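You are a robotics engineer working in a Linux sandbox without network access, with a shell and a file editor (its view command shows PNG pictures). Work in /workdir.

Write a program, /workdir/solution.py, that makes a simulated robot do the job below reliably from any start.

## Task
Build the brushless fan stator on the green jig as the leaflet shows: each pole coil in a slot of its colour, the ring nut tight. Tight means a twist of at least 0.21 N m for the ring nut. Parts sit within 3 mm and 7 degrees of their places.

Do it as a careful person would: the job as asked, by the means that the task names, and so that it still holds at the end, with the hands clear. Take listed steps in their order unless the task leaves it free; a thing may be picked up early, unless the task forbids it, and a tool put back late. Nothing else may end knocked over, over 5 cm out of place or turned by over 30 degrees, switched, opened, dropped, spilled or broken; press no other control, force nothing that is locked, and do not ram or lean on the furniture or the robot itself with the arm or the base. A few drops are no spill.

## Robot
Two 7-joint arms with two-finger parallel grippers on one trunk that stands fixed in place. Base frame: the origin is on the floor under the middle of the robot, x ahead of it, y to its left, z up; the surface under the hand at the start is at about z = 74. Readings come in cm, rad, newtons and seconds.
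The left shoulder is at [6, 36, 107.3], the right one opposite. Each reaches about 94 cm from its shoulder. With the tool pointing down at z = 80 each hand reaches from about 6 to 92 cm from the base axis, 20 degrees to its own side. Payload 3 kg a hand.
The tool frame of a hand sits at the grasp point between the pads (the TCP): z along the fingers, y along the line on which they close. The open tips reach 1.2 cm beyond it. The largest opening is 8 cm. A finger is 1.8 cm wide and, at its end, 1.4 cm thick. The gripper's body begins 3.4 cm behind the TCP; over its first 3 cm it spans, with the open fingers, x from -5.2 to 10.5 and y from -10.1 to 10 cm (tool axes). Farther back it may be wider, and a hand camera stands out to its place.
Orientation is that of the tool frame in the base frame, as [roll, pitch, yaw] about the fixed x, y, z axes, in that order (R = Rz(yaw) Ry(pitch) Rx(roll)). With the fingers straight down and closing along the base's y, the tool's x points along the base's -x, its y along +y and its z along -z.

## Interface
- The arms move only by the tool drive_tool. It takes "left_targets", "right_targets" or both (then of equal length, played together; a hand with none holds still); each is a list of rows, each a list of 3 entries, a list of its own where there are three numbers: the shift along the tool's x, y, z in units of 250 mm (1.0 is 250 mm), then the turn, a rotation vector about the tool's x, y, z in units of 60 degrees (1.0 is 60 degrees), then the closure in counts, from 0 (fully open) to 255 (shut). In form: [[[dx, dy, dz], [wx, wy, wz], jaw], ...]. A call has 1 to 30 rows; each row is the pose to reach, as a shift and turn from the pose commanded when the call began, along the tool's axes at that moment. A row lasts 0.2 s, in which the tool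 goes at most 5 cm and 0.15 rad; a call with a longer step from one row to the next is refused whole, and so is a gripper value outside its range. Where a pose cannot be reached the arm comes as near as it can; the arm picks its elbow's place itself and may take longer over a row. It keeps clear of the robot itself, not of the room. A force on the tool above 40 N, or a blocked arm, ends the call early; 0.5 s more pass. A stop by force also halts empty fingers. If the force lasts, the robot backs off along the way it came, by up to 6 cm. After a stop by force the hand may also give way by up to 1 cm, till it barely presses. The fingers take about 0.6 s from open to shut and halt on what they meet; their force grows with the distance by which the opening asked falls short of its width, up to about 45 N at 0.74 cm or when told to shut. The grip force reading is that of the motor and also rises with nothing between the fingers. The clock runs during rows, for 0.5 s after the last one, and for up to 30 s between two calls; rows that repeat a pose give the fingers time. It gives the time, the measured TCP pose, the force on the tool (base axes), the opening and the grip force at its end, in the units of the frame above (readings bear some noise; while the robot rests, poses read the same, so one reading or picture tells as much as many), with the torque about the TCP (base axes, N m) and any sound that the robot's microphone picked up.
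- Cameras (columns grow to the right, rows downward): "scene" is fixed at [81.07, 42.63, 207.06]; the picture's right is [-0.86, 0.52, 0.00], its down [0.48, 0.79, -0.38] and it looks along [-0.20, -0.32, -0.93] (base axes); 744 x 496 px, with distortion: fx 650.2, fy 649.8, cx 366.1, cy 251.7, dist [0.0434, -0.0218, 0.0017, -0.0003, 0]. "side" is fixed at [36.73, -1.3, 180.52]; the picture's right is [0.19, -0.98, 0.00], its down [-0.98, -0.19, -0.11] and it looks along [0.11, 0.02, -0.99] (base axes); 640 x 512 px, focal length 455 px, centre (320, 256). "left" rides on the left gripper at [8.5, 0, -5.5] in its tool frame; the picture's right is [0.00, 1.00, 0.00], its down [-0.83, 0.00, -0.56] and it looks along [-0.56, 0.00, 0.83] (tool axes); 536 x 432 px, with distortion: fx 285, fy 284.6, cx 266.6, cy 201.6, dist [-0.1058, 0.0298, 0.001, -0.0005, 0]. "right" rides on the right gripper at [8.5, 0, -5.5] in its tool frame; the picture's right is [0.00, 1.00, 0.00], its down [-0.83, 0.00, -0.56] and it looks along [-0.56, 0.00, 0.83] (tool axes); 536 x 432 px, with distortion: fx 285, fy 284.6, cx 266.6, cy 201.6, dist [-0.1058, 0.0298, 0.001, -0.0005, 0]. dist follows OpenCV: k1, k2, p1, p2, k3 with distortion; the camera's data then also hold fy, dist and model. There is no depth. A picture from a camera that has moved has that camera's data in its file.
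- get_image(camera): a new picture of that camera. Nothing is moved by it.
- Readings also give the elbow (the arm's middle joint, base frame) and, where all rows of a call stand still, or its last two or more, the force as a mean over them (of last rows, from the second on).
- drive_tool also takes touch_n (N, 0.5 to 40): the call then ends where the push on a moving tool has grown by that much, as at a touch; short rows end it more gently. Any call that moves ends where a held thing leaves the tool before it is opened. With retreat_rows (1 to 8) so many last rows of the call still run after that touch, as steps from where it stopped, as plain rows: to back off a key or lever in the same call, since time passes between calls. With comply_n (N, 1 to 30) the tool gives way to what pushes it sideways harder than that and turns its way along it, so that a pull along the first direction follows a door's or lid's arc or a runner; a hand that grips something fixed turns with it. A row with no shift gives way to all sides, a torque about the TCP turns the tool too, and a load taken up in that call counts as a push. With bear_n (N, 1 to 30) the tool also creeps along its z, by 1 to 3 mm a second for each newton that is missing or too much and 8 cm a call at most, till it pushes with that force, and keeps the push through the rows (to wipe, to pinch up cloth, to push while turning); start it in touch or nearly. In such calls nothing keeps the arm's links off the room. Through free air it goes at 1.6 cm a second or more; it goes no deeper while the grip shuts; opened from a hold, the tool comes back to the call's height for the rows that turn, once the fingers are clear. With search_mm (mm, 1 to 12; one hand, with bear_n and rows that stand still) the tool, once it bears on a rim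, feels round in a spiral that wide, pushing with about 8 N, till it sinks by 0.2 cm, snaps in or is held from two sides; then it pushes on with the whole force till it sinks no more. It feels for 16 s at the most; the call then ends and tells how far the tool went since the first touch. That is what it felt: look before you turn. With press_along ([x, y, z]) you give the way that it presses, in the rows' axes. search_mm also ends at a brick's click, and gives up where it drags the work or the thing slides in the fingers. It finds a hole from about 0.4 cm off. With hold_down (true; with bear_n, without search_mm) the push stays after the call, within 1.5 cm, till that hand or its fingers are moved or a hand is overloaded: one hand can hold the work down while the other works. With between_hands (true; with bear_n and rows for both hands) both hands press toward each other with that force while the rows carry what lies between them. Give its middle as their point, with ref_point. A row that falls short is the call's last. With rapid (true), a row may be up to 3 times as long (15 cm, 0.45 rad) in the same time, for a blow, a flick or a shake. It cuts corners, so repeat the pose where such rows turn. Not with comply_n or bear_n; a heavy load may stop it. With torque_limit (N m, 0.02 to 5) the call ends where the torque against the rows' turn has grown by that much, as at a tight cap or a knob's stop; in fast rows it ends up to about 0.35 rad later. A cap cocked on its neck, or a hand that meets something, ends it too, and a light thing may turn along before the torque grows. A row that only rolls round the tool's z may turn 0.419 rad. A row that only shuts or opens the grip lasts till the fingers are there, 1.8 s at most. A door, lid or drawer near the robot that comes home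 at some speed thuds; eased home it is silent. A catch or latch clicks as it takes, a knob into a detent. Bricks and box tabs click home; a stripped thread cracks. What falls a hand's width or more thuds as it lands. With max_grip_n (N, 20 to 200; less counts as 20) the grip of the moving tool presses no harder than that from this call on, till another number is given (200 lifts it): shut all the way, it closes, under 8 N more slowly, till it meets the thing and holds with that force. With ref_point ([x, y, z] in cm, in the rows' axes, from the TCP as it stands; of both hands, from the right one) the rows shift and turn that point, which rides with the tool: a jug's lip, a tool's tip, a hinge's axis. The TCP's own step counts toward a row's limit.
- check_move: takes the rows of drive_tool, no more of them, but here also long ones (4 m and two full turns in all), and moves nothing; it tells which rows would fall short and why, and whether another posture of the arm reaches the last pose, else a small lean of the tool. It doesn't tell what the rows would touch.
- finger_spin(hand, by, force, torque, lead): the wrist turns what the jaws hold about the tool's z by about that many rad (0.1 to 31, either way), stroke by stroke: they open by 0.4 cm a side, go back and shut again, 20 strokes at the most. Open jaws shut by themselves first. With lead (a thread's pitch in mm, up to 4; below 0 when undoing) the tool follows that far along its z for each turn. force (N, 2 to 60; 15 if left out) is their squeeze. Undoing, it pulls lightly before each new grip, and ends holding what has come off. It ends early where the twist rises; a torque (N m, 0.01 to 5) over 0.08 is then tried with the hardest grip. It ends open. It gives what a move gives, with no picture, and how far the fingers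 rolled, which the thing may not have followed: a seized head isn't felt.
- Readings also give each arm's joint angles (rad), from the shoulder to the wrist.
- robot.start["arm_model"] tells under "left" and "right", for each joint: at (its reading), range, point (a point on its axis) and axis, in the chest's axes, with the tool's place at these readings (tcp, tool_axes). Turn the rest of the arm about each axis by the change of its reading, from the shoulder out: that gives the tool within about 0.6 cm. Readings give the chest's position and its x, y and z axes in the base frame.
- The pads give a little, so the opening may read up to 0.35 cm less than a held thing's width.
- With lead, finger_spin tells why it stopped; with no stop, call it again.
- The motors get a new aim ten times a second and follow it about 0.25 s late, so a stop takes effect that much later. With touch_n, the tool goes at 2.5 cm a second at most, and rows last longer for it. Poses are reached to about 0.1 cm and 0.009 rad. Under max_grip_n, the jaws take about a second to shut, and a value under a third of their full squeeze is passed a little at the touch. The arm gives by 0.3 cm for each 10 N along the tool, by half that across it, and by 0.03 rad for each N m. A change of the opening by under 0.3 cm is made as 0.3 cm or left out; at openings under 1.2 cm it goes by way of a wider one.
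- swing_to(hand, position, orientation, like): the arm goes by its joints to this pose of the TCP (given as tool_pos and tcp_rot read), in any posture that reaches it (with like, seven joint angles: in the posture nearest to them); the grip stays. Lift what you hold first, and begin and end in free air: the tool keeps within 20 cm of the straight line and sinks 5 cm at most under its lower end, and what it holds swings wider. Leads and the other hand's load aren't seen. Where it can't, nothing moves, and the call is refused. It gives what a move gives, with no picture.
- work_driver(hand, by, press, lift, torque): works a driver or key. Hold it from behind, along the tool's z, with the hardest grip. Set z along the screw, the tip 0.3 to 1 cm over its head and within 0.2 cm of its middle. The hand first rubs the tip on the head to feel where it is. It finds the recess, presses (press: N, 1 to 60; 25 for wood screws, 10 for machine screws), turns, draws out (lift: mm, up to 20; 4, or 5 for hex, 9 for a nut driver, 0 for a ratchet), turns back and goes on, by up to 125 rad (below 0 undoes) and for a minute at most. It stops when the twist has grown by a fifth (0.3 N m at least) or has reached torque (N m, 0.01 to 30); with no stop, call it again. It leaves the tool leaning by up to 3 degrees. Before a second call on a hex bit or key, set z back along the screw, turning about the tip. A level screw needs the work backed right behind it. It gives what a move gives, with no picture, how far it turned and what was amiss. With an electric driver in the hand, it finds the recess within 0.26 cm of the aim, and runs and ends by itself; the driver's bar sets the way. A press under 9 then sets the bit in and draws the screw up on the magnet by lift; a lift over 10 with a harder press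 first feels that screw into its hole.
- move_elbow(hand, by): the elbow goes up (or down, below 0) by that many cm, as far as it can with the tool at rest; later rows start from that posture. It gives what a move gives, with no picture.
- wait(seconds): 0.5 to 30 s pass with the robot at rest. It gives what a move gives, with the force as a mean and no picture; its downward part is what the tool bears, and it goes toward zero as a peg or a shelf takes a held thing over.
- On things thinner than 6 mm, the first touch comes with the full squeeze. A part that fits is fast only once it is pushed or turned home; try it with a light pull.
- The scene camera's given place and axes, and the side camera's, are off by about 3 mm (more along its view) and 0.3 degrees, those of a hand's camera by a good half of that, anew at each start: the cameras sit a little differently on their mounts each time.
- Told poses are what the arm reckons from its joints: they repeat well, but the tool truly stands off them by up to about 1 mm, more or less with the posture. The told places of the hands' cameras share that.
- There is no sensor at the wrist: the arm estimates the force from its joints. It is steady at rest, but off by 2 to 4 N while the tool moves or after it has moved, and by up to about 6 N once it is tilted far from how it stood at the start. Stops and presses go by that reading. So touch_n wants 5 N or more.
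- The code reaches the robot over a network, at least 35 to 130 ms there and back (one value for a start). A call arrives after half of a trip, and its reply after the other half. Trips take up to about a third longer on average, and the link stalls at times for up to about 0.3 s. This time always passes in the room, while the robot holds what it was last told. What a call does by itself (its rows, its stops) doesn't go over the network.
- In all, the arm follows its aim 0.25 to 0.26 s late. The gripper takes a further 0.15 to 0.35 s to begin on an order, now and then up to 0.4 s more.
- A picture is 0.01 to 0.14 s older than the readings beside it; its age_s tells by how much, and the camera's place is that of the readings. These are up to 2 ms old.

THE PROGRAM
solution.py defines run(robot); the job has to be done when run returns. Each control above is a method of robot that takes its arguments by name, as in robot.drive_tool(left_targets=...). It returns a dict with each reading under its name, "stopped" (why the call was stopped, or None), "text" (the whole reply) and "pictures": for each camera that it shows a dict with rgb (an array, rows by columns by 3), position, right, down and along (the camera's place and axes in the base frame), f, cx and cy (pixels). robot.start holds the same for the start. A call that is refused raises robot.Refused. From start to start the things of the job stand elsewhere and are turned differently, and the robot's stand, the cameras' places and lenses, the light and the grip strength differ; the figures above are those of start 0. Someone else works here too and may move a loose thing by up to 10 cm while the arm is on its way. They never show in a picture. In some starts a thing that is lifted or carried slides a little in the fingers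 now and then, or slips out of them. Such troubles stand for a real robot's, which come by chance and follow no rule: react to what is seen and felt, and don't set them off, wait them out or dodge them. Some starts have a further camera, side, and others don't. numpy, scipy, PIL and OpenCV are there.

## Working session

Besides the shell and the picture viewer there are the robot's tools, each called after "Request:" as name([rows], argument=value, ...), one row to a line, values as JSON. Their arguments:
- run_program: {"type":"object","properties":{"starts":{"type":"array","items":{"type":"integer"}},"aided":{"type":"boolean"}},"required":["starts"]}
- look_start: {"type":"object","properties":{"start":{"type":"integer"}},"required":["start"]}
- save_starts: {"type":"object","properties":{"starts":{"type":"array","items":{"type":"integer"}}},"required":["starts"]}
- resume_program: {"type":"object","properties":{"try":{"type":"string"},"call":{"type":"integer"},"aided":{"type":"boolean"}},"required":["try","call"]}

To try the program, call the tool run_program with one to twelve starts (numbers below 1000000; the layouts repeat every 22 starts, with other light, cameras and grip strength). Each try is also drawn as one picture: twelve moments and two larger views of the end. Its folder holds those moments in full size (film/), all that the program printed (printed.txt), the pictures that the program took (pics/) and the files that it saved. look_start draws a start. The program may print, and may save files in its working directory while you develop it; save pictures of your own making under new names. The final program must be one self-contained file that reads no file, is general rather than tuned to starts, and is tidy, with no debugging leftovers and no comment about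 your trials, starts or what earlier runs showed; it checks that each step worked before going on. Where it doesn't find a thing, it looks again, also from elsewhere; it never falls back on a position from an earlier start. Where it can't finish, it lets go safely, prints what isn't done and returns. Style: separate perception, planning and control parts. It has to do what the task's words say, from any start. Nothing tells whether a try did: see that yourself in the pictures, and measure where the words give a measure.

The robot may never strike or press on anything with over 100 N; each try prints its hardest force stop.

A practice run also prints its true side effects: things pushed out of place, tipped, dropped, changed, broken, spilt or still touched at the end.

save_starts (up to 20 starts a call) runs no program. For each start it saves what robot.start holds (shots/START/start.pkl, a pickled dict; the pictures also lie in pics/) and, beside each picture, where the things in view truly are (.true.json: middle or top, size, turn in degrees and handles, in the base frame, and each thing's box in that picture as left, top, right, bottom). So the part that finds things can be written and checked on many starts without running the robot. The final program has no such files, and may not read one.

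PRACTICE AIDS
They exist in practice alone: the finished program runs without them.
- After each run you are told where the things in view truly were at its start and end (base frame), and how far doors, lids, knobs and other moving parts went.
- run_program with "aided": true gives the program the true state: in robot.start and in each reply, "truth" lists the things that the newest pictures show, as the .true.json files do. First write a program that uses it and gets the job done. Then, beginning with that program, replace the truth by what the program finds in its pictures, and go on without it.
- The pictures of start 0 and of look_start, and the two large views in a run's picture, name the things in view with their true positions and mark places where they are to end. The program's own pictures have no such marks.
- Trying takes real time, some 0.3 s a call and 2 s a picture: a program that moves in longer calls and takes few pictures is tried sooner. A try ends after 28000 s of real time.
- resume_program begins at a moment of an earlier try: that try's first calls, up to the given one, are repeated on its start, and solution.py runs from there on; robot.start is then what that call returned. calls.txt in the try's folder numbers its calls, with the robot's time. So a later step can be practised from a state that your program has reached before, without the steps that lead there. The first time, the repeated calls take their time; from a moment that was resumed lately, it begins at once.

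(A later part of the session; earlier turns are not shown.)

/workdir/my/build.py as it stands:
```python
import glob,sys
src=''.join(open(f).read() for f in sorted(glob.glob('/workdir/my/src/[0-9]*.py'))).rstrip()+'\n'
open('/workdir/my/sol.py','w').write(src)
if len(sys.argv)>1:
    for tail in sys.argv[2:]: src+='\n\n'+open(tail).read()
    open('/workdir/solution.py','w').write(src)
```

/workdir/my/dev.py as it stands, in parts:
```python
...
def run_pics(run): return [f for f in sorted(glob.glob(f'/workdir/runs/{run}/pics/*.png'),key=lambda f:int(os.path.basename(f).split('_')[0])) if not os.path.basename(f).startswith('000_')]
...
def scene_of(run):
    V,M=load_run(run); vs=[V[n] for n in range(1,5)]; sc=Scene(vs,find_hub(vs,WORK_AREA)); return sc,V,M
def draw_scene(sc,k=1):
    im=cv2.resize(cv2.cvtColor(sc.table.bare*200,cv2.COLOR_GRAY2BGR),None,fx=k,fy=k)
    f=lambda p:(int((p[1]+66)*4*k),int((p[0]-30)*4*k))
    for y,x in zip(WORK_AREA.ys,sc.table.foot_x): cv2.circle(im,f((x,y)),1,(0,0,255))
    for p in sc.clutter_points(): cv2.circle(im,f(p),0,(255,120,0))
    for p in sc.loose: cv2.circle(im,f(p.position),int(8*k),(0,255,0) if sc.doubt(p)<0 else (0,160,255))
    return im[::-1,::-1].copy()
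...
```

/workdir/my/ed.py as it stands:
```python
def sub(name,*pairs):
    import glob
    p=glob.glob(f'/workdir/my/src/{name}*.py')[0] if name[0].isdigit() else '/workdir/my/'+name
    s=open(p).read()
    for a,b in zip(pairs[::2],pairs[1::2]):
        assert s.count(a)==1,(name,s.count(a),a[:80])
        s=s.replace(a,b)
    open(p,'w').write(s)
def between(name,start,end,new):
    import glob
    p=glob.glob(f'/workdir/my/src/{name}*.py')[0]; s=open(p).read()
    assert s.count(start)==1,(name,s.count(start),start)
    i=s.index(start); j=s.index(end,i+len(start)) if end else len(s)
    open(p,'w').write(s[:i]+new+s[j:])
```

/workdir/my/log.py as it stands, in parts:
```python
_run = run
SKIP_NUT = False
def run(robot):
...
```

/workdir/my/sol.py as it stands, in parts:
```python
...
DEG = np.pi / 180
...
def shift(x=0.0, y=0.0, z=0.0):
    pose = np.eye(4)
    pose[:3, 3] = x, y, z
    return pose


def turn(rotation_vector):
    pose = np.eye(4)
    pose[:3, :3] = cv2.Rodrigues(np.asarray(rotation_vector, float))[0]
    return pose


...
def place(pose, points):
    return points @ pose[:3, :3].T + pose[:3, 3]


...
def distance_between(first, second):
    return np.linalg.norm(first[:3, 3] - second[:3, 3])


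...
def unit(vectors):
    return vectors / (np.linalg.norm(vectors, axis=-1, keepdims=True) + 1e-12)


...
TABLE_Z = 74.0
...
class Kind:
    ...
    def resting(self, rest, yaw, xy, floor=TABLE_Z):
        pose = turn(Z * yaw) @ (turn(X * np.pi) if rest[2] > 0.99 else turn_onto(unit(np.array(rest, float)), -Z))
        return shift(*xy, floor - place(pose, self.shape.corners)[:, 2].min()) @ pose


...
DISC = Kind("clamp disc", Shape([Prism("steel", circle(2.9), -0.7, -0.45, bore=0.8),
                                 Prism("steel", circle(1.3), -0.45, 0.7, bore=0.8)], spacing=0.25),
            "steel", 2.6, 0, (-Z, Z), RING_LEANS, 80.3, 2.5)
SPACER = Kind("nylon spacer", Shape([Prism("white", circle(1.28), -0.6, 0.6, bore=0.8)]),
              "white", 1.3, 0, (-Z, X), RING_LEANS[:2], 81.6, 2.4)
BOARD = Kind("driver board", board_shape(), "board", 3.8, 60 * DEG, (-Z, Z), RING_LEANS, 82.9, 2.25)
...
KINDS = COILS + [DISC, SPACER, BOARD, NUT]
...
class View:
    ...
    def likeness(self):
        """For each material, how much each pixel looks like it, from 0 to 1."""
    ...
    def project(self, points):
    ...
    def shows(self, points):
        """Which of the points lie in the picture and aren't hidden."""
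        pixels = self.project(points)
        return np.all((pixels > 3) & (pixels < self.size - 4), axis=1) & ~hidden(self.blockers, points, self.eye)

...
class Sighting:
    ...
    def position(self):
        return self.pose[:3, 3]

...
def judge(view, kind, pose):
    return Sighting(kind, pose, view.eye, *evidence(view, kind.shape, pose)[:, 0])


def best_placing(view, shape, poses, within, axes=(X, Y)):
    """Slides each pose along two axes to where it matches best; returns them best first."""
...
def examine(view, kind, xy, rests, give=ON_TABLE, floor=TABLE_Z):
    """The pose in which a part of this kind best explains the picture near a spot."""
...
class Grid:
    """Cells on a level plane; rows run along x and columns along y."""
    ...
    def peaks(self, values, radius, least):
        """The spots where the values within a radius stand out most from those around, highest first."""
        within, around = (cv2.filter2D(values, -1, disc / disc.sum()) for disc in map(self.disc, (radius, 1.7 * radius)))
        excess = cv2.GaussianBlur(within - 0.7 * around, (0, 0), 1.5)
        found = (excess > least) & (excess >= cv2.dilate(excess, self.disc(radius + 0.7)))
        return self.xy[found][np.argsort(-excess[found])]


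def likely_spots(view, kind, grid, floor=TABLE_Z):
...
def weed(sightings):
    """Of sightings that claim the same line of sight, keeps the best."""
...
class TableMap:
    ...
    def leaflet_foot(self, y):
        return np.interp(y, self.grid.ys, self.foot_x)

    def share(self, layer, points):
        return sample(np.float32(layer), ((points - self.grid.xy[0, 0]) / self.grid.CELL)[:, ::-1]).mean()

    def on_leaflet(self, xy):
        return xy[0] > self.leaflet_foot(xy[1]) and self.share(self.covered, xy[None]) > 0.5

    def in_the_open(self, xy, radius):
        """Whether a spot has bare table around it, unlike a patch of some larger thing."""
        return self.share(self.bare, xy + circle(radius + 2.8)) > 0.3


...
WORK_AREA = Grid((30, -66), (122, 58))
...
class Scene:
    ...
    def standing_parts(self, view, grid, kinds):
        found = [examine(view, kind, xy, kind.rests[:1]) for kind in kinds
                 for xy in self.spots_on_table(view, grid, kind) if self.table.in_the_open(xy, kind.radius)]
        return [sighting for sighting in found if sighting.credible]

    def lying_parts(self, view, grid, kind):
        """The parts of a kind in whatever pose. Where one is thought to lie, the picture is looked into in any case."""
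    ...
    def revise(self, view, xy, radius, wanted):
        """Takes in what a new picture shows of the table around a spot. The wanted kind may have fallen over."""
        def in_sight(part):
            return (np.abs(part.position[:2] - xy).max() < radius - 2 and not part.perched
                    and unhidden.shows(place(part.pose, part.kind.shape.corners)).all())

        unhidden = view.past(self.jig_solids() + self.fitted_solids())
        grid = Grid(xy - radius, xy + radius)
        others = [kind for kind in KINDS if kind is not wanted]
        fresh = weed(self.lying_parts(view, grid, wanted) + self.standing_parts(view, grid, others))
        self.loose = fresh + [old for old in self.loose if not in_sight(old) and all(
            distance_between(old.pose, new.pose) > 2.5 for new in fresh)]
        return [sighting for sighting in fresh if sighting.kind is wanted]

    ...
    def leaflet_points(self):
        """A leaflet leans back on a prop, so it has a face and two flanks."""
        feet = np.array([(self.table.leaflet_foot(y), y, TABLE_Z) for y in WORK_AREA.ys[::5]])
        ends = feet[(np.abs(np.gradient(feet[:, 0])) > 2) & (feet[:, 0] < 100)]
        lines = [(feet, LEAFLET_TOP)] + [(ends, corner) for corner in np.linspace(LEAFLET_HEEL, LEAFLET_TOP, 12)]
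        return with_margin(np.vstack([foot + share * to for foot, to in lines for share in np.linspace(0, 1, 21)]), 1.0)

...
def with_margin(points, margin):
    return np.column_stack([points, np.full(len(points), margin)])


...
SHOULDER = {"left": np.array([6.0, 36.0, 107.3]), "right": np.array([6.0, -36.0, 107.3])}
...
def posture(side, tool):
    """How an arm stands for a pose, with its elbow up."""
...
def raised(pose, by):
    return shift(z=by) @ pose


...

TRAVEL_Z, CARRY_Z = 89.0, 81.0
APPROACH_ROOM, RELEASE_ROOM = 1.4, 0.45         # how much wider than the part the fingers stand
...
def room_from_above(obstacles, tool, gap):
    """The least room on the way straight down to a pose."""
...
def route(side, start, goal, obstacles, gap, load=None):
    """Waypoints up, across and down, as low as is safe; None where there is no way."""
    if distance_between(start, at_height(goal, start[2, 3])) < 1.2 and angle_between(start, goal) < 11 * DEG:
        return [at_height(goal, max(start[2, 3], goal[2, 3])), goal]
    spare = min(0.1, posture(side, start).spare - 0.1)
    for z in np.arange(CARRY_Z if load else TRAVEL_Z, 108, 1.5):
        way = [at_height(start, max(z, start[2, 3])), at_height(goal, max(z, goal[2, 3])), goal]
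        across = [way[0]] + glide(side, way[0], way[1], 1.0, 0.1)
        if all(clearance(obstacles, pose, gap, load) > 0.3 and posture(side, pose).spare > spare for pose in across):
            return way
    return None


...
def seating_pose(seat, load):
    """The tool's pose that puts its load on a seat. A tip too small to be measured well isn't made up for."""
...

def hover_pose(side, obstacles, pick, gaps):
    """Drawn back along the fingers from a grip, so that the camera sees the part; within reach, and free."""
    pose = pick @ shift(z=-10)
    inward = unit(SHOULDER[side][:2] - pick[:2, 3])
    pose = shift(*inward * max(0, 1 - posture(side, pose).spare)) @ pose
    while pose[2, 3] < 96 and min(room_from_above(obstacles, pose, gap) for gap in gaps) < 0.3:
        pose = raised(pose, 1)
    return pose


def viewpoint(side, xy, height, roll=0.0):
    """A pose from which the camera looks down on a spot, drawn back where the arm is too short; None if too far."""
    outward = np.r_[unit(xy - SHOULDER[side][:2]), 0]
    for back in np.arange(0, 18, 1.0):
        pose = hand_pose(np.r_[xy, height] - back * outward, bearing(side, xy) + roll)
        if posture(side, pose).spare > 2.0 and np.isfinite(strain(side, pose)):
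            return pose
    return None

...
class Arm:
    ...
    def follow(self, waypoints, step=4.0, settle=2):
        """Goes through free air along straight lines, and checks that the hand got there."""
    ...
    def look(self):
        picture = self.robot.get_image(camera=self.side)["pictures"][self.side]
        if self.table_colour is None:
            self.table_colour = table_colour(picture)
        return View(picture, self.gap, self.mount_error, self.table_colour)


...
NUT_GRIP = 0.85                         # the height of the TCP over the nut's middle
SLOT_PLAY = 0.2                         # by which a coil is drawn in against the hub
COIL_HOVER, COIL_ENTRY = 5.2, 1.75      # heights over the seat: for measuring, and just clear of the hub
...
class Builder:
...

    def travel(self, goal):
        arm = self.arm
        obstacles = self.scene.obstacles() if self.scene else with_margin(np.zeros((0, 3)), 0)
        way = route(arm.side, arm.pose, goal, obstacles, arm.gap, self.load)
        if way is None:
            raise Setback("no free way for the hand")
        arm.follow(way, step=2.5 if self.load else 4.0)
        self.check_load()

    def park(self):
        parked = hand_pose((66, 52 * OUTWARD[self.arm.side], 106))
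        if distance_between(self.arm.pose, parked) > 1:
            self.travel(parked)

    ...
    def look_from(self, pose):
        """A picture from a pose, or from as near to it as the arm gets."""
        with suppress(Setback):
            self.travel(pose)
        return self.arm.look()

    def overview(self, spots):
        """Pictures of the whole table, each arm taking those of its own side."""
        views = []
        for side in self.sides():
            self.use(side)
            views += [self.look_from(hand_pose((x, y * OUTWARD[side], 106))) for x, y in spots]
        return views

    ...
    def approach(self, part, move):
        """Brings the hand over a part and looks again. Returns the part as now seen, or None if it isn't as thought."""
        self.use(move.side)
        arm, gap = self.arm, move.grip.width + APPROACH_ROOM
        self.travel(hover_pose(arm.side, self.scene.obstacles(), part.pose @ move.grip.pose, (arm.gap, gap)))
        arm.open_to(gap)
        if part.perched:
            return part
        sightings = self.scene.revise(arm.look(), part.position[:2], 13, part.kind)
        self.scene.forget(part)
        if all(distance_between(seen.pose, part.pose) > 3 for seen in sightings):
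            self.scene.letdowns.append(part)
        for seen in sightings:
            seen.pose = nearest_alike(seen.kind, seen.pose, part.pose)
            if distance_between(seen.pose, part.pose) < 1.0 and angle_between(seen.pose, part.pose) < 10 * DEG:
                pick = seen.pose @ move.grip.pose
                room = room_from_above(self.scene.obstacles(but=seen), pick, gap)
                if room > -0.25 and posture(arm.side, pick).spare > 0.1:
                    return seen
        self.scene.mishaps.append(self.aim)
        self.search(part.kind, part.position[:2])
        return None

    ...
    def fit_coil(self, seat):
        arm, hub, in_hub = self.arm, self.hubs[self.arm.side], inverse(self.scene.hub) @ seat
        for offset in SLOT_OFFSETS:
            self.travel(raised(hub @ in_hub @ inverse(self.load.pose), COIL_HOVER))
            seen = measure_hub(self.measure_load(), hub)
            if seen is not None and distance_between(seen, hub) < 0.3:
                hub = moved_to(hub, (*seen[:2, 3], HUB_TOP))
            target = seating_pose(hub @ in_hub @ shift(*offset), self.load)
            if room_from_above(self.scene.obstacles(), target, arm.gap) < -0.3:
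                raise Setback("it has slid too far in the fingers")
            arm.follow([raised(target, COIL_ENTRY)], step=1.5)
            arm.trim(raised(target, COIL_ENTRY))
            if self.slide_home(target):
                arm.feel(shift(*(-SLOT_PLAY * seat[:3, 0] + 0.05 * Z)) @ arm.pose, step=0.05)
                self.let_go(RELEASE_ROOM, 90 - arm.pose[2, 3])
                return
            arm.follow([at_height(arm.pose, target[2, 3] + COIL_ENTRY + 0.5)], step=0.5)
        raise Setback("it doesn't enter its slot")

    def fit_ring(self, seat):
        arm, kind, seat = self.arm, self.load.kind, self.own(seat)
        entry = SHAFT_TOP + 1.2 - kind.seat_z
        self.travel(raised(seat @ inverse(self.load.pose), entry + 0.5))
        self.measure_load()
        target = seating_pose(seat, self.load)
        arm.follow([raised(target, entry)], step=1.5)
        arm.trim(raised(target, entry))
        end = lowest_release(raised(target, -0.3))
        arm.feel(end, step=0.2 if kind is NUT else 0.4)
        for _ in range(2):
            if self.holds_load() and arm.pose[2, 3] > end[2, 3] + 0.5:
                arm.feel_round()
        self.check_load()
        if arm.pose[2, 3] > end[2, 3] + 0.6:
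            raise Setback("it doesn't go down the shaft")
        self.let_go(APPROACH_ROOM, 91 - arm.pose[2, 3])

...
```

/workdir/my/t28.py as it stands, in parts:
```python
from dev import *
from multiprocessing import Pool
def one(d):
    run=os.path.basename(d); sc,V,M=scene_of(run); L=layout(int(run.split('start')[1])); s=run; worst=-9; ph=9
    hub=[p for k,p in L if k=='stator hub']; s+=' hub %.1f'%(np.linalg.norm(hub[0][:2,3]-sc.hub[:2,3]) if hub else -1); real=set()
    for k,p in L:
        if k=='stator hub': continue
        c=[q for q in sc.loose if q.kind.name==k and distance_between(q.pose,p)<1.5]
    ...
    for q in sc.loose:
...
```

```bash
cd /workdir/my && head -1 /workdir/runs/025_start25/log.txt; sed -n 88,110p /workdir/runs/025_start25/log.txt | cut -c1-250; cat mont.py; cat > t30.py <<'E'
from dev import *
sc,V,M=scene_of('025_start25')
fs=run_pics('025_start25')
ims=[cv2.imread(fs[i-1]) for i in (1,2,3,4,36,47)]
ims+= [cv2.cvtColor(np.uint8(255*V[i].likeness['white']),cv2.COLOR_GRAY2BGR) for i in (1,2)]
ims.append(cv2.resize(draw_scene(sc),(536,432)))
cv2.imwrite('a.png',np.vstack([np.hstack(ims[i:i+3]) for i in (0,3,6)]))
for n in (1,2,3,4,35,36,40,41,42,43,44,45,46,47):
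    v=V[n]; p=SPACER.resting(-Z,0,(57.1,-22))
    if v.shows(p[None,:3,3])[0]:
        s=examine(v,SPACER,(57.1,-22),SPACER.rests[:1]); g=Grid((47,-32),(67,-12))
        px=v.project(p[:3,3]+[0,0,.6]); 
        print(n,M[n]['side'],'q%.2f'%s.quality,s.position,likely_spots(v,SPACER,g),px, v.rgb[int(px[1])-6:int(px[1])+7,int(px[0])-6:int(px[0])+7].mean(2).max(), v.rgb[int(px[1])-26:int(px[1])+27,int(px[0])-26:int(px[0])+27].mean())
E
python3 t30.py
```

```text
60 c23 bearings {'left': '(65.72 -2.02 79.60|0 0 90)', 'right': '(65.66 -2.08 79.60|0 0 90)'} [[-0.25, 0.16, 0.14], [-0.03, 0.06, 0.0]] driver board 0.89 [ 74. -25.]|red coil 0.80 [78.  9.]|yellow coil 0.70 [66. 17.]|yellow coil 0.75 [77. 18.]|red coil 0.73 [43. 13.]|clamp disc 0.79 [ 46. -27.]|blue coil 0.71 [52.  3.]|blue coil 0.70 [ 75. -13.]|red coil 0.56 [ 75. -58.]|clamp disc 0.45 [ 64. -51.]|ring nut 0.96 [ 50. -16.]|nylon spacer 0.71 [ 57. -22.]|ring nut 0.47 [ 64. -63.] cpu 13
394 c190  revise pic57  [] cpu 0
394 c192 PRINT Setback with the nylon spacer: no free way for the hand (81.32 58.01 101.79|180 -0 -164) [-0.251, 0.963, -0.079, 0.719, 0.066, 1.463, -0.019]
402 c195 STOP stopped in row 4 (left hand): the force on the tool passed its limit a (81.28 57.92 102.80|180 -0 -164) [[81.56, 58.22, 101.72], 4.59, 0.1]
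402 c196  revise pic60  [] cpu 0
405 c199  revise pic61  ['(94.96 53.78 75.28|-180 89 -89) q0.57 TRUE [57.1, -22.0, 74.6] y-138.0 t0'] cpu 1
411 c201  revise pic62  [] cpu 0
431 c208  JIG pic65 ['(64.08 -0.92 82.27|-42 63 56) q0.45 s1.00 TRUE [57.1, -22.0, 74.6] y-138.0 t0'] TRUE [57.1, -22.0, 74.6] y-138.0 t0 cpu 3
438 c210  revise pic66  [] cpu 0
440 c212  revise pic67  [] cpu 0
443 c214  revise pic68  ['(57.16 -21.94 74.60|-0 0 1) q0.72 TRUE [57.1, -22.0, 74.6] y-138.0 t0'] cpu 0
443 c214 CHOOSE nylon spacer (57.16 -21.94 74.60|-0 0 1) left final pick (57.16 -21.94 75.60|-180 0 91) w2.4 f0.0 goal (65.72 -2.02 81.60|0 0 -0) t0>0 cpu 0
447 c217  revise pic69  ['(57.13 -21.98 74.60|-0 -0 0) q0.73 TRUE [57.1, -22.0, 74.6] y-138.0 t0'] cpu 1
452 c219  feel False [ 0.01 -0.04  0.03] z75.63
453 c220  grasp gap 2.48 (0.04 0.00 1.00|tip 0.0)
456 c222  hold pic70 (-0.05 -0.01 1.08|tip 1.5) gap 2.51 q0.30 (65.83 -2.09 86.98|-1 0 -0) TRUE [65.8, -2.0, 87.0] y-139.0 t1 cpu 0
464 c227  feel True [-0.03 -0.03  2.37] z84.75
470 c228 STOP stopped in row 2 (left hand): it sank and bears again, or is held from (65.70 -1.97 84.75|180 -0 90) [[65.58, -1.97, 82.6], 2.51, 22.3]
470 c228  ROUND (65.58 -1.97 82.60|179 0 89)
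474 c231  DONE pic71 nylon spacer q0.45 [-0.04  0.12  0.08] 1deg TRUE [65.6, -2.0, 81.6] y-139.0 t0
479 c234  feel False [-0.05 -0.05 -0.01] z82.59
481 c236  feel True [ 0.02 -0.01  0.61] z82.61
485 c238  FELT nylon spacer True
485 c238 CHOOSE driver board (74.18 -24.82 74.70|-0 0 60) right final pick (74.18 -24.82 75.70|-180 -0 -120) w2.2 f0.0 goal (65.72 -2.02 82.90|0 0 30) t0>0 cpu 0
import sys,cv2,numpy as np
def mont(ims,cols,out,scale=1,labels=None):
    ims=[cv2.resize(i,None,fx=scale,fy=scale,interpolation=cv2.INTER_CUBIC) if scale!=1 else i.copy() for i in ims]
    h=max(i.shape[0] for i in ims); w=max(i.shape[1] for i in ims)
    rows=(len(ims)+cols-1)//cols
    M=np.zeros((rows*h,cols*w,3),np.uint8)
    for k,i in enumerate(ims):
        if labels: cv2.putText(i,str(labels[k]),(3,13),0,0.45,(0,0,0),3); cv2.putText(i,str(labels[k]),(3,13),0,0.45,(0,255,255),1)
        M[k//cols*h:k//cols*h+i.shape[0],k%cols*w:k%cols*w+i.shape[1]]=i
    cv2.imwrite(out,M)
if __name__=='__main__':
    out,cols,scale=sys.argv[1],int(sys.argv[2]),float(sys.argv[3])
    fs=sys.argv[4:]
    mont([cv2.imread(f) for f in fs],cols,out,scale,[f.split('/')[-1] for f in fs])
1 right q0.71 [ 57.005 -22.12   74.6  ] [[ 47.   -25.75]
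 [ 57.5  -22.25]] [267.101 196.289] 1.6191596 0.9782397
41 right q0.65 [ 57.113 -21.929  74.6  ] [[ 57.75 -22.25]] [54.751  8.506] 1.3160896 nan
44 right q0.71 [ 57.022 -22.07   74.6  ] [[ 57.5 -22. ]] [266.13  196.143] 1.5510693 0.96059465/workdir/my/t30.py:13: RuntimeWarning: Mean of empty slice.
  print(n,M[n]['side'],'q%.2f'%s.quality,s.position,likely_spots(v,SPACER,g),px, v.rgb[int(px[1])-6:int(px[1])+7,int(px[0])-6:int(px[0])+7].mean(2).max(), v.rgb[int(px[1])-26:int(px[1])+27,int(px[0])-26:int(px[0])+27].mean())
numpy/_core/_methods.py:144: RuntimeWarning: invalid value encountered in divide
  ret = ret.dtype.type(ret / rcount)
```

View /workdir/my/a.png

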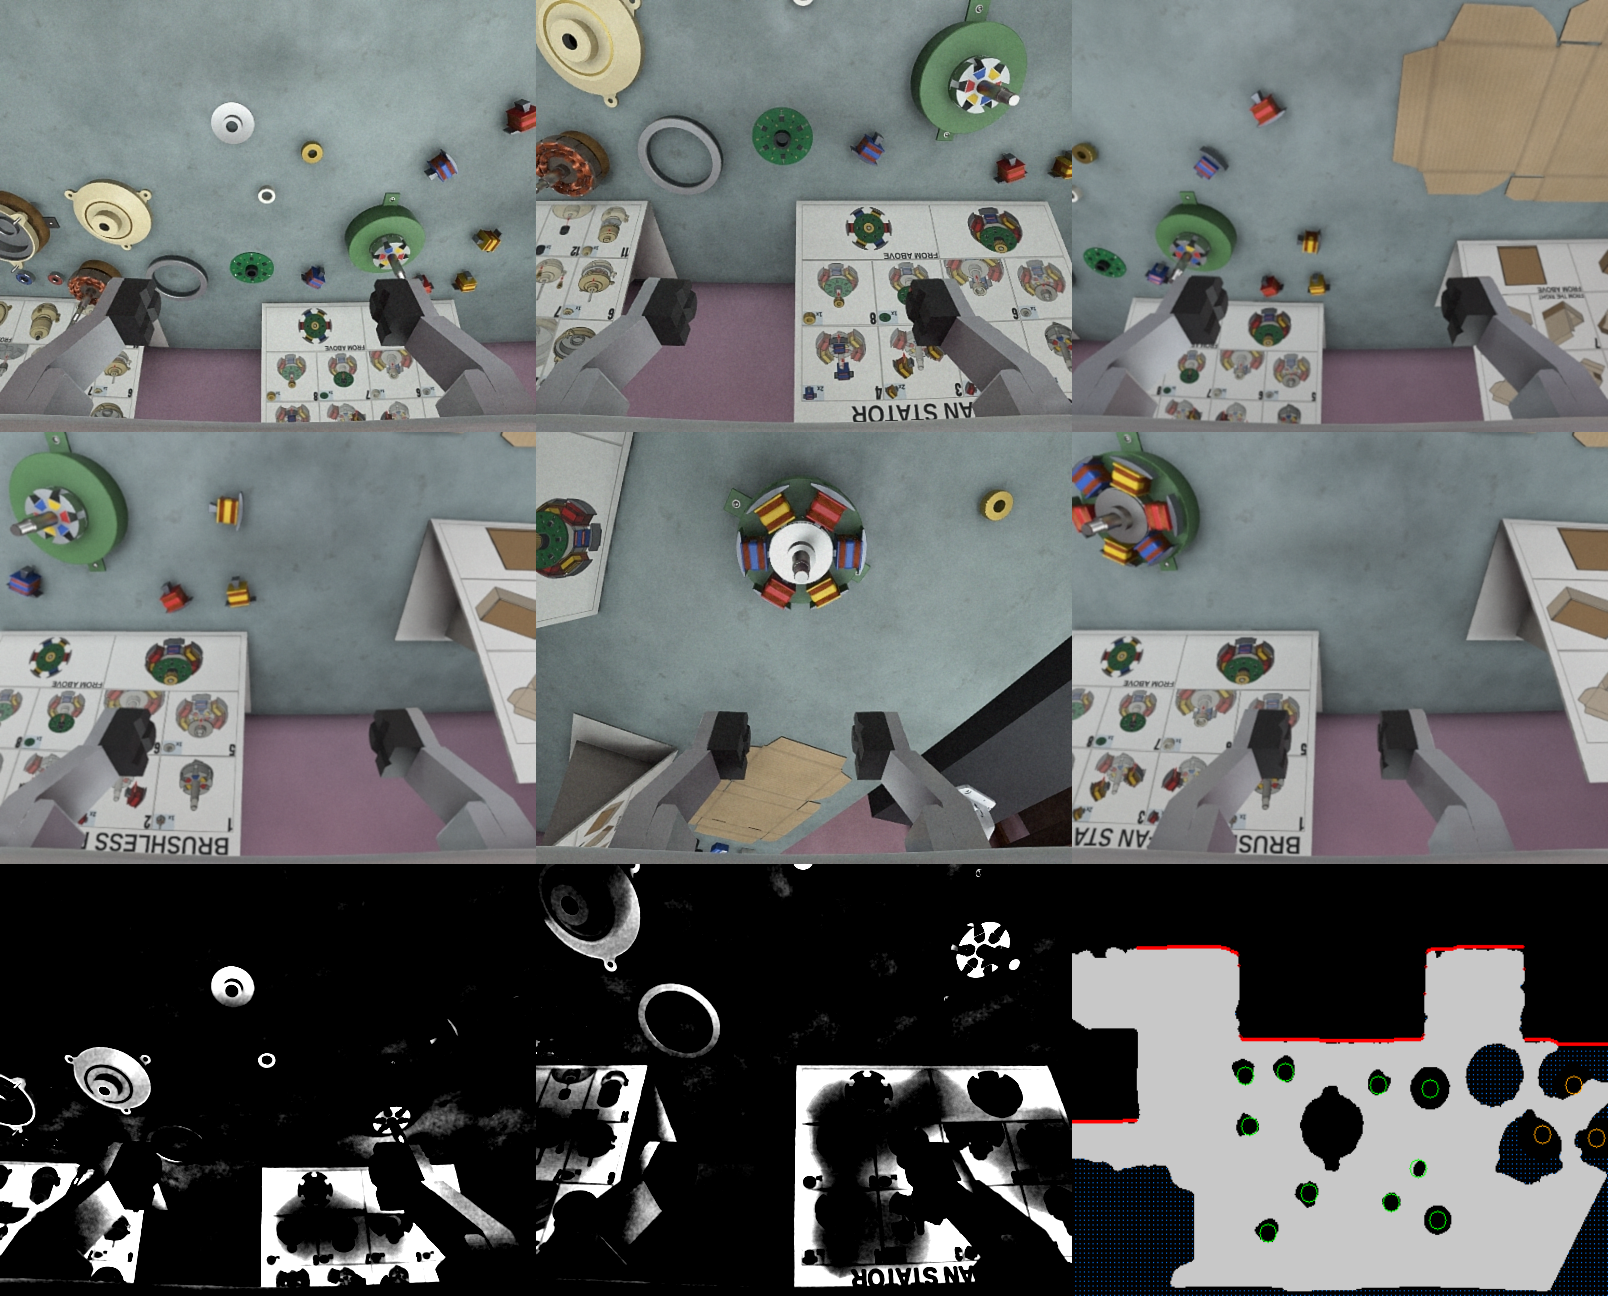

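```bash
cd /workdir/my && grep "revise pic3[0-3]" /workdir/runs/025_start25/log.txt | cut -c1-200; cat > t31.py <<'E'
from dev import *
sc,V,M=scene_of('025_start25')
for n in range(11,35):
    v=V[n]; p=SPACER.resting(-Z,0,(57.1,-22))
    if 'approach' in M[n]['by'] and v.shows(p[None,:3,3])[0]:
        s=examine(v,SPACER,(57.1,-22),SPACER.rests[:1]); g=Grid((47,-32),(67,-12))
        px=v.project(p[:3,3]+[0,0,.6]); 
        print(n,M[n]['side'],'q%.2f'%s.quality,s.shown,s.position,likely_spots(v,SPACER,g),px,v.shows(place(p,SPACER.shape.corners)).all(),sc.table.in_the_open(np.array([57.1,-22]),1.3))
        cv2.imwrite('a.png',np.hstack([cv2.imread(run_pics('025_start25')[n-1]),cv2.cvtColor(np.uint8(255*v.likeness['white']*v.clear),cv2.COLOR_GRAY2BGR)]))
E
python3 t31.py
```

```text
305 c140  revise pic32  ['(46.04 -26.57 74.70|0 -0 -0) q0.82 TRUE [46.0, -26.6, 74.7] y-176.0 t0'] cpu 0
32 right q0.62 1.0 [ 56.98  -22.071  74.6  ] [[ 47.   -25.75]
 [ 57.5  -21.5 ]
 [ 50.75 -15.25]] [154.99  260.005] True True
```

View /workdir/my/a.png

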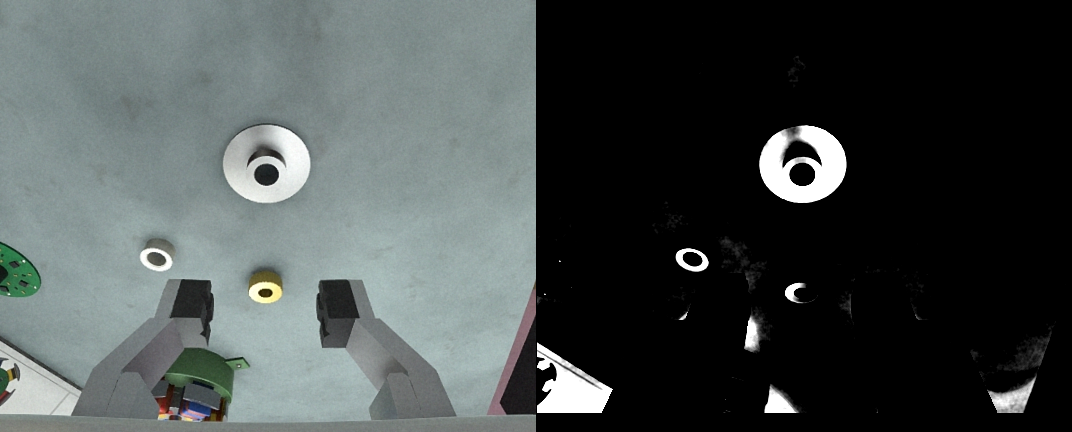

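```bash
cd /workdir/my && cat > t31.py <<'E'
from dev import *
sc,V,M=scene_of('025_start25')
v=V[32]; xy=np.array([46.0,-26.6]); grid=Grid(xy-13,xy+13)
for s in sc.lying_parts(v,grid,DISC)+sc.standing_parts(v,grid,[k for k in KINDS if k is not DISC]): print(s.kind.name,s.position,'%.2f %.2f'%(s.score,s.quality))
sc.revise(v,xy,13,DISC); print([(s.kind.name,s.position.round(),round(s.quality,2)) for s in sc.loose])
print(likely_spots(v,SPACER,grid))
E
python3 t31.py
```

```text
clamp disc [ 46.039 -26.569  74.7  ] 21.72 0.82
ring nut [ 49.846 -15.725  74.73 ] 7.07 0.88
[('clamp disc', array([ 46., -27.,  75.]), np.float64(0.82)), ('ring nut', array([ 50., -16.,  75.]), np.float64(0.88)), ('driver board', array([ 74., -25.,  75.]), np.float64(0.89)), ('red coil', array([78.,  9., 75.]), np.float64(0.8)), ('yellow coil', array([66., 17., 75.]), np.float64(0.7)), ('yellow coil', array([77., 18., 75.]), np.float64(0.75)), ('red coil', array([43., 13., 75.]), np.float64(0.73)), ('blue coil', array([52.,  3., 75.]), np.float64(0.71)), ('blue coil', array([ 75., -13.,  75.]), np.float64(0.7)), ('red coil', array([ 75., -58.,  75.]), np.float64(0.56)), ('clamp disc', array([ 64., -51.,  75.]), np.float64(0.45)), ('nylon spacer', array([ 57., -22.,  75.]), np.float64(0.71)), ('ring nut', array([ 64., -63.,  75.]), np.float64(0.47))]
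[[ 44.25 -26.35]
 [ 47.75 -26.85]
 [ 58.75 -21.6 ]
 [ 50.75 -15.1 ]]
```

```bash
cd /workdir/my && cat > p9.py <<'E'
from ed import *
sub('35','''        within, around = (cv2.filter2D(values, -1, disc / disc.sum()) for disc in map(self.disc, (radius, 1.7 * radius)))
''','''        within, around = (cv2.filter2D(values, -1, disc / disc.sum(), borderType=cv2.BORDER_CONSTANT)
                          for disc in (self.disc(radius), self.disc(1.7 * radius)))
''',
'''        return xy[0] > self.leaflet_foot(xy[1]) and self.share(self.covered, xy[None]) > 0.5
''','''        past_foot = xy[0] - self.leaflet_foot(xy[1])
        return past_foot > 6 or (past_foot > 0 and self.share(self.covered, xy[None]) > 0.5)
''')
sub('40','''        others = [kind for kind in KINDS if kind is not wanted]
        fresh = weed(self.lying_parts(view, grid, wanted) + self.standing_parts(view, grid, others))
        self.loose = fresh + [old for old in self.loose if not in_sight(old) and all(
            distance_between(old.pose, new.pose) > 2.5 for new in fresh)]
''','''        fresh = weed(self.lying_parts(view, grid, wanted) + self.standing_parts(view, grid, KINDS))
        self.loose = fresh + [old for old in self.loose if not gone(old) and all(
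            distance_between(old.pose, new.pose) > 2.5 for new in fresh)]
''',
'''        def in_sight(part):
            return (np.abs(part.position[:2] - xy).max() < radius - 2 and not part.perched
                    and unhidden.shows(place(part.pose, part.kind.shape.corners)).all())
''','''        def gone(part):
            shape = part.kind.shape
            return (np.abs(part.position[:2] - xy).max() < radius - 2 and not part.perched
                    and unhidden.shows(place(part.pose, shape.corners)).all()
                    and not judge(view, part.kind, best_placing(view, shape, [part.pose], 0.6)[0]).credible)
''',
'''        feet = np.array([(self.table.leaflet_foot(y), y, TABLE_Z) for y in WORK_AREA.ys[::5]])
''','''        feet = np.array([(self.table.leaflet_foot(y), y, TABLE_Z) for y in np.arange(-85, 85, 1.25)])
''')
between('60','def hover_pose','def viewpoint','''def lifted_free(obstacles, pose, gaps):
    """A pose raised as far as it takes for the hand to have room, with each of these openings."""
    while pose[2, 3] < PARK_Z and min(room_from_above(obstacles, pose, gap) for gap in gaps) < 0.3:
        pose = raised(pose, 1)
    return pose


def hover_pose(side, pick):
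    """Drawn back along the fingers from a grip, so that the camera sees the part, but not out of reach."""
    pose = pick @ shift(z=-10)
    inward = unit(SHOULDER[side][:2] - pick[:2, 3])
    return shift(*inward * max(0, 1 - posture(side, pose).spare)) @ pose


''')
sub('60','TRAVEL_Z, CARRY_Z = 89.0, 81.0','CARRY_Z, TRAVEL_Z, PARK_Z = 81.0, 89.0, 106.0','TRAVEL_Z, 108, 1.5','TRAVEL_Z, PARK_Z + 2, 1.5')
sub('80','self.travel(hover_pose(arm.side, self.scene.obstacles(), part.pose @ move.grip.pose, (arm.gap, gap)))',
'self.travel(lifted_free(self.obstacles(), hover_pose(arm.side, part.pose @ move.grip.pose), (arm.gap, gap)))',
'''    def travel(self, goal):
        arm = self.arm
        obstacles = self.scene.obstacles() if self.scene else with_margin(np.zeros((0, 3)), 0)
        way = route(arm.side, arm.pose, goal, obstacles, arm.gap, self.load)
''','''    def obstacles(self):
        return self.scene.obstacles() if self.scene else with_margin(np.zeros((0, 3)), 0)

    def travel(self, goal):
        arm = self.arm
        way = route(arm.side, arm.pose, goal, self.obstacles(), arm.gap, self.load)
''',
'''            self.travel(pose)
        return self.arm.look()''','''            self.travel(lifted_free(self.obstacles(), pose, [self.arm.gap]))
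        return self.arm.look()''',
'OUTWARD[self.arm.side], 106))','OUTWARD[self.arm.side], PARK_Z))','OUTWARD[side], 106)))','OUTWARD[side], PARK_Z)))',
'room_from_above(self.scene.obstacles(), target, arm.gap)','room_from_above(self.obstacles(), target, arm.gap)')
E
python3 p9.py; python3 build.py; python3 t31.py | tail -5 | cut -c1-300
for f in /workdir/runs/02[45]*/log.txt; do echo $(basename $(dirname $f)) $(grep -E "hold pic|DONE.*board| NUT |CHOOSE driver" $f | grep -A3 "CHOOSE driver" | grep -E "hold|DONE" | head -2| sed -E 's/.*(hold|DONE) pic[0-9]+ //; s/gap [0-9.]+//; s/TRUE \[[^]]*\]//; s/\([0-9. -]*\|/(/g; s/driver board//') '| end' $(grep " NUT " $f | tail -1 | sed -E 's/.*\] (y[-0-9.]+) t0$/\1/'); done
```

```text
[('clamp disc', array([ 46., -27.,  75.]), np.float64(0.82)), ('ring nut', array([ 50., -16.,  75.]), np.float64(0.88)), ('nylon spacer', array([ 57., -22.,  75.]), np.float64(0.62)), ('driver board', array([ 74., -25.,  75.]), np.float64(0.89)), ('red coil', array([78.,  9., 75.]), np.float64(0.8))
[[ 44.25 -26.35]
 [ 47.75 -26.85]
 [ 57.5  -21.6 ]
 [ 50.75 -15.1 ]]
024_start15 (tip 0.4) q0.61 (0 -0 31) y-29.0 t0 cpu 0 q0.44 [ 0.03 -0.05 0.01] 0deg y-30.0 t0 | end y-32.0
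024_start16 (tip 0.3) q0.57 (-1 -0 29) y150.0 t1 cpu 0 q0.63 [ 0.04 -0.07 0.05] 0deg y150.0 t0 | end y149.0
024_start18 (tip 0.1) q0.62 (-0 -0 90) y150.0 t0 cpu 0 q0.53 [-0.03 -0.02 0.02] 0deg y150.0 t0 | end y148.0
024_start19 | end
024_start20 (tip 0.6) q0.73 (0 -0 30) y-90.0 t0 cpu 0 q0.81 [ 0.04 -0.08 0.04] 1deg y-91.0 t0 | end y-93.0
024_start21 (tip 0.4) q0.64 (-0 -0 89) y90.0 t0 cpu 0 q0.75 [-0.02 -0.05 0.03] 1deg y90.0 t0 | end y89.0
025_start22 (tip 0.5) q0.76 (0 -0 31) y-150.0 t0 cpu 0 q0.78 [-0.03 0.05 0.02] 1deg y-150.0 t0 | end y-153.0
025_start23 (tip 0.4) q0.68 (-0 -0 30) y90.0 t0 cpu 0 q0.76 [-0.06 0.01 0.05] 1deg y91.0 t0 | end y88.0
025_start24 (tip 0.2) q0.74 (-0 -0 30) y30.0 t0 cpu 0 q0.52 [0.04 0. 0.02] 1deg y29.0 t0 | end y27.0
025_start25 (tip 0.5) q0.68 (0 -1 30) y90.0 t0 cpu 0 q0.75 [-0.01 -0.06 0. ] 0deg y90.0 t0 | end y89.0
025_start26 (tip 0.3) q0.77 (-0 -0 91) y150.0 t0 cpu 0 q0.76 [0.04 0.04 0.02] 1deg y149.0 t0 | end y148.0
025_start27 (tip 0.5) q0.67 (0 0 31) y90.0 t1 cpu 1 q0.80 [-0.04 -0.04 0.03] 0deg y90.0 t0 | end y87.0
025_start28 (tip 0.5) q0.69 (0 -1 30) y-90.0 t0 cpu 0 q0.66 [0.04 0.01 0.06] 1deg y-89.0 t0 | end y-91.0
025_start29 (tip 0.5) q0.70 (0 0 -31) y90.0 t0 cpu 0 q0.77 [-0.01 -0.1 0.06] 0deg y90.0 t0 | end y90.0
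025_start30 (tip -0.3) q0.56 (-1 0 31) y30.0 t1 cpu 0 q0.52 [-0.02 -0.01 0.05] 1deg y29.0 t0 | end y28.0
025_start31 (tip 0.2) q0.75 (0 -0 89) y149.0 t0 cpu 0 q0.75 [-0.02 -0.07 0.03] 1deg y150.0 t0 | end y147.0
025_start32 (tip 0.4) q0.76 (0 -0 31) y90.0 t0 cpu 0 q0.76 [0.03 0.03 0.04] 0deg y90.0 t0 | end y90.0
025_start41 (tip 0.3) q0.69 (-0 -0 91) y-90.0 t0 cpu 0 q0.72 [-0.08 0.07 0.06] 1deg y-91.0 t0 | end y-95.0
```

```bash
cd /workdir/my && python3 - <<'E'
from ed import *
sub('80','''        target = seating_pose(seat, self.load)
        arm.follow([raised(target, entry)], step=1.5)''','''        target = seating_pose(seat @ turn(Z * NUT_DRAG) if kind is BOARD else seat, self.load)
        arm.follow([raised(target, entry)], step=1.5)''',
'''SLOT_PLAY = 0.2 ''','''NUT_DRAG = 2 * DEG                      # by which the nut takes the board round with it as it gets tight
SLOT_PLAY = 0.2 ''')
E
python3 build.py; export OMP_NUM_THREADS=1 OPENBLAS_NUM_THREADS=1; python3 t28.py 024 | cut -c1-150; sed -i 's/^SKIP_NUT = False/SKIP_NUT = True/' log.py; python3 build.py run log.py drop.py; cat rep2.py
```

```text
024_start15 hub 0.1 | worst -0.09 phantom 0.24 n2
024_start16 hub 0.2 | worst -0.16 phantom 9.00 n0
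024_start18 hub 0.7 | worst -0.14 phantom 0.31 n1
024_start19 hub 0.5 | worst -0.04 phantom 0.18 n5
024_start20 hub 0.4 | worst -0.12 phantom 0.15 n4
024_start21 hub 0.1 | worst -0.16 phantom 0.06 n4
025_start22 hub 0.4 | worst -0.10 phantom 0.13 n5
025_start23 hub 0.6 | worst -0.11 phantom 0.22 n4
025_start24 hub 0.5 | worst -0.15 phantom 0.16 n1
025_start25 hub 0.3 | worst -0.14 phantom 0.22 n3
025_start26 hub 0.5 | worst -0.12 phantom 0.15 n2
025_start27 hub 0.0 | worst -0.16 phantom 0.20 n4
025_start28 hub 0.4 | worst -0.07 phantom 9.00 n0
025_start29 hub 0.7 unsure clamp disc 0.02 | worst 0.02 phantom 9.00 n0
025_start30 hub 0.2 | worst -0.06 phantom 0.20 n7
025_start31 hub 0.4 | worst -0.03 phantom 9.00 n0
025_start32 hub 0.0 | worst -0.05 phantom 0.23 n2
025_start41 hub 0.2 | worst -0.12 phantom 0.30 n1
import sys,re,glob
# stress report: what follows each drop
for run in sys.argv[1:]:
  if run[0]=='-': continue
  for f in sorted(glob.glob(f'/workdir/runs/{run}*/log.txt'),key=lambda f:int(re.findall(r'start(\d+)',f)[0])):
    L=open(f).read().split('\n'); print('==',f.split('/')[-2],L[-2][:40]); on=False; out=[]; truth=''
    for l in L:
        if ' DROP' in l or 'left the tool' in l and 'STOP' in l: on=True; out.append('\n '+l.split()[1]+' '+('DROP '+re.sub(r'\((\S+) (\S+) (\S+)\|.*\)',r'z\3',l.split('DROP ')[1]) if 'DROP' in l else 'SLIP'+l[l.index('[['):]))
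        elif 'Traceback' in l or 'Error' in l or 'File ' in l or 'Stopped' in l: out.append('\n   '+l[:150])
        elif 'CHOOSE' in l and on:
            p=re.findall(r'\((\S+) (\S+) (\S+)\|',l)[0]; out.append(f" [{p[0][:-1]},{p[1][:-1]},{p[2][:-1]} {l.split()[9][0]}{'F' if ' final' in l else ''} {re.findall(r' (w\S+) ',l)[0]} {re.findall(r' t(\d+>\d+)',l)[0]}]")
        elif ' revise' in l and on: out.append('.')
        elif ' JIG' in l: q=re.findall(r' q(\S+)',l); out.append(' J'+l.split()[3][3:]+(':'+q[0] if q else '-'))
        elif 'Setback' in l and 'purpose' not in l and 'left the tool' not in l: out.append(' !'+l.split()[1]+l.split(':',1)[1][:32])
        elif 'DONE' in l and on and float(re.findall(r' q(\S+)',l)[0])>.6 or 'FELT' in l and 'True' in l and on: on=False; out.append(' ok')
    print(''.join(out)[:2600])
```

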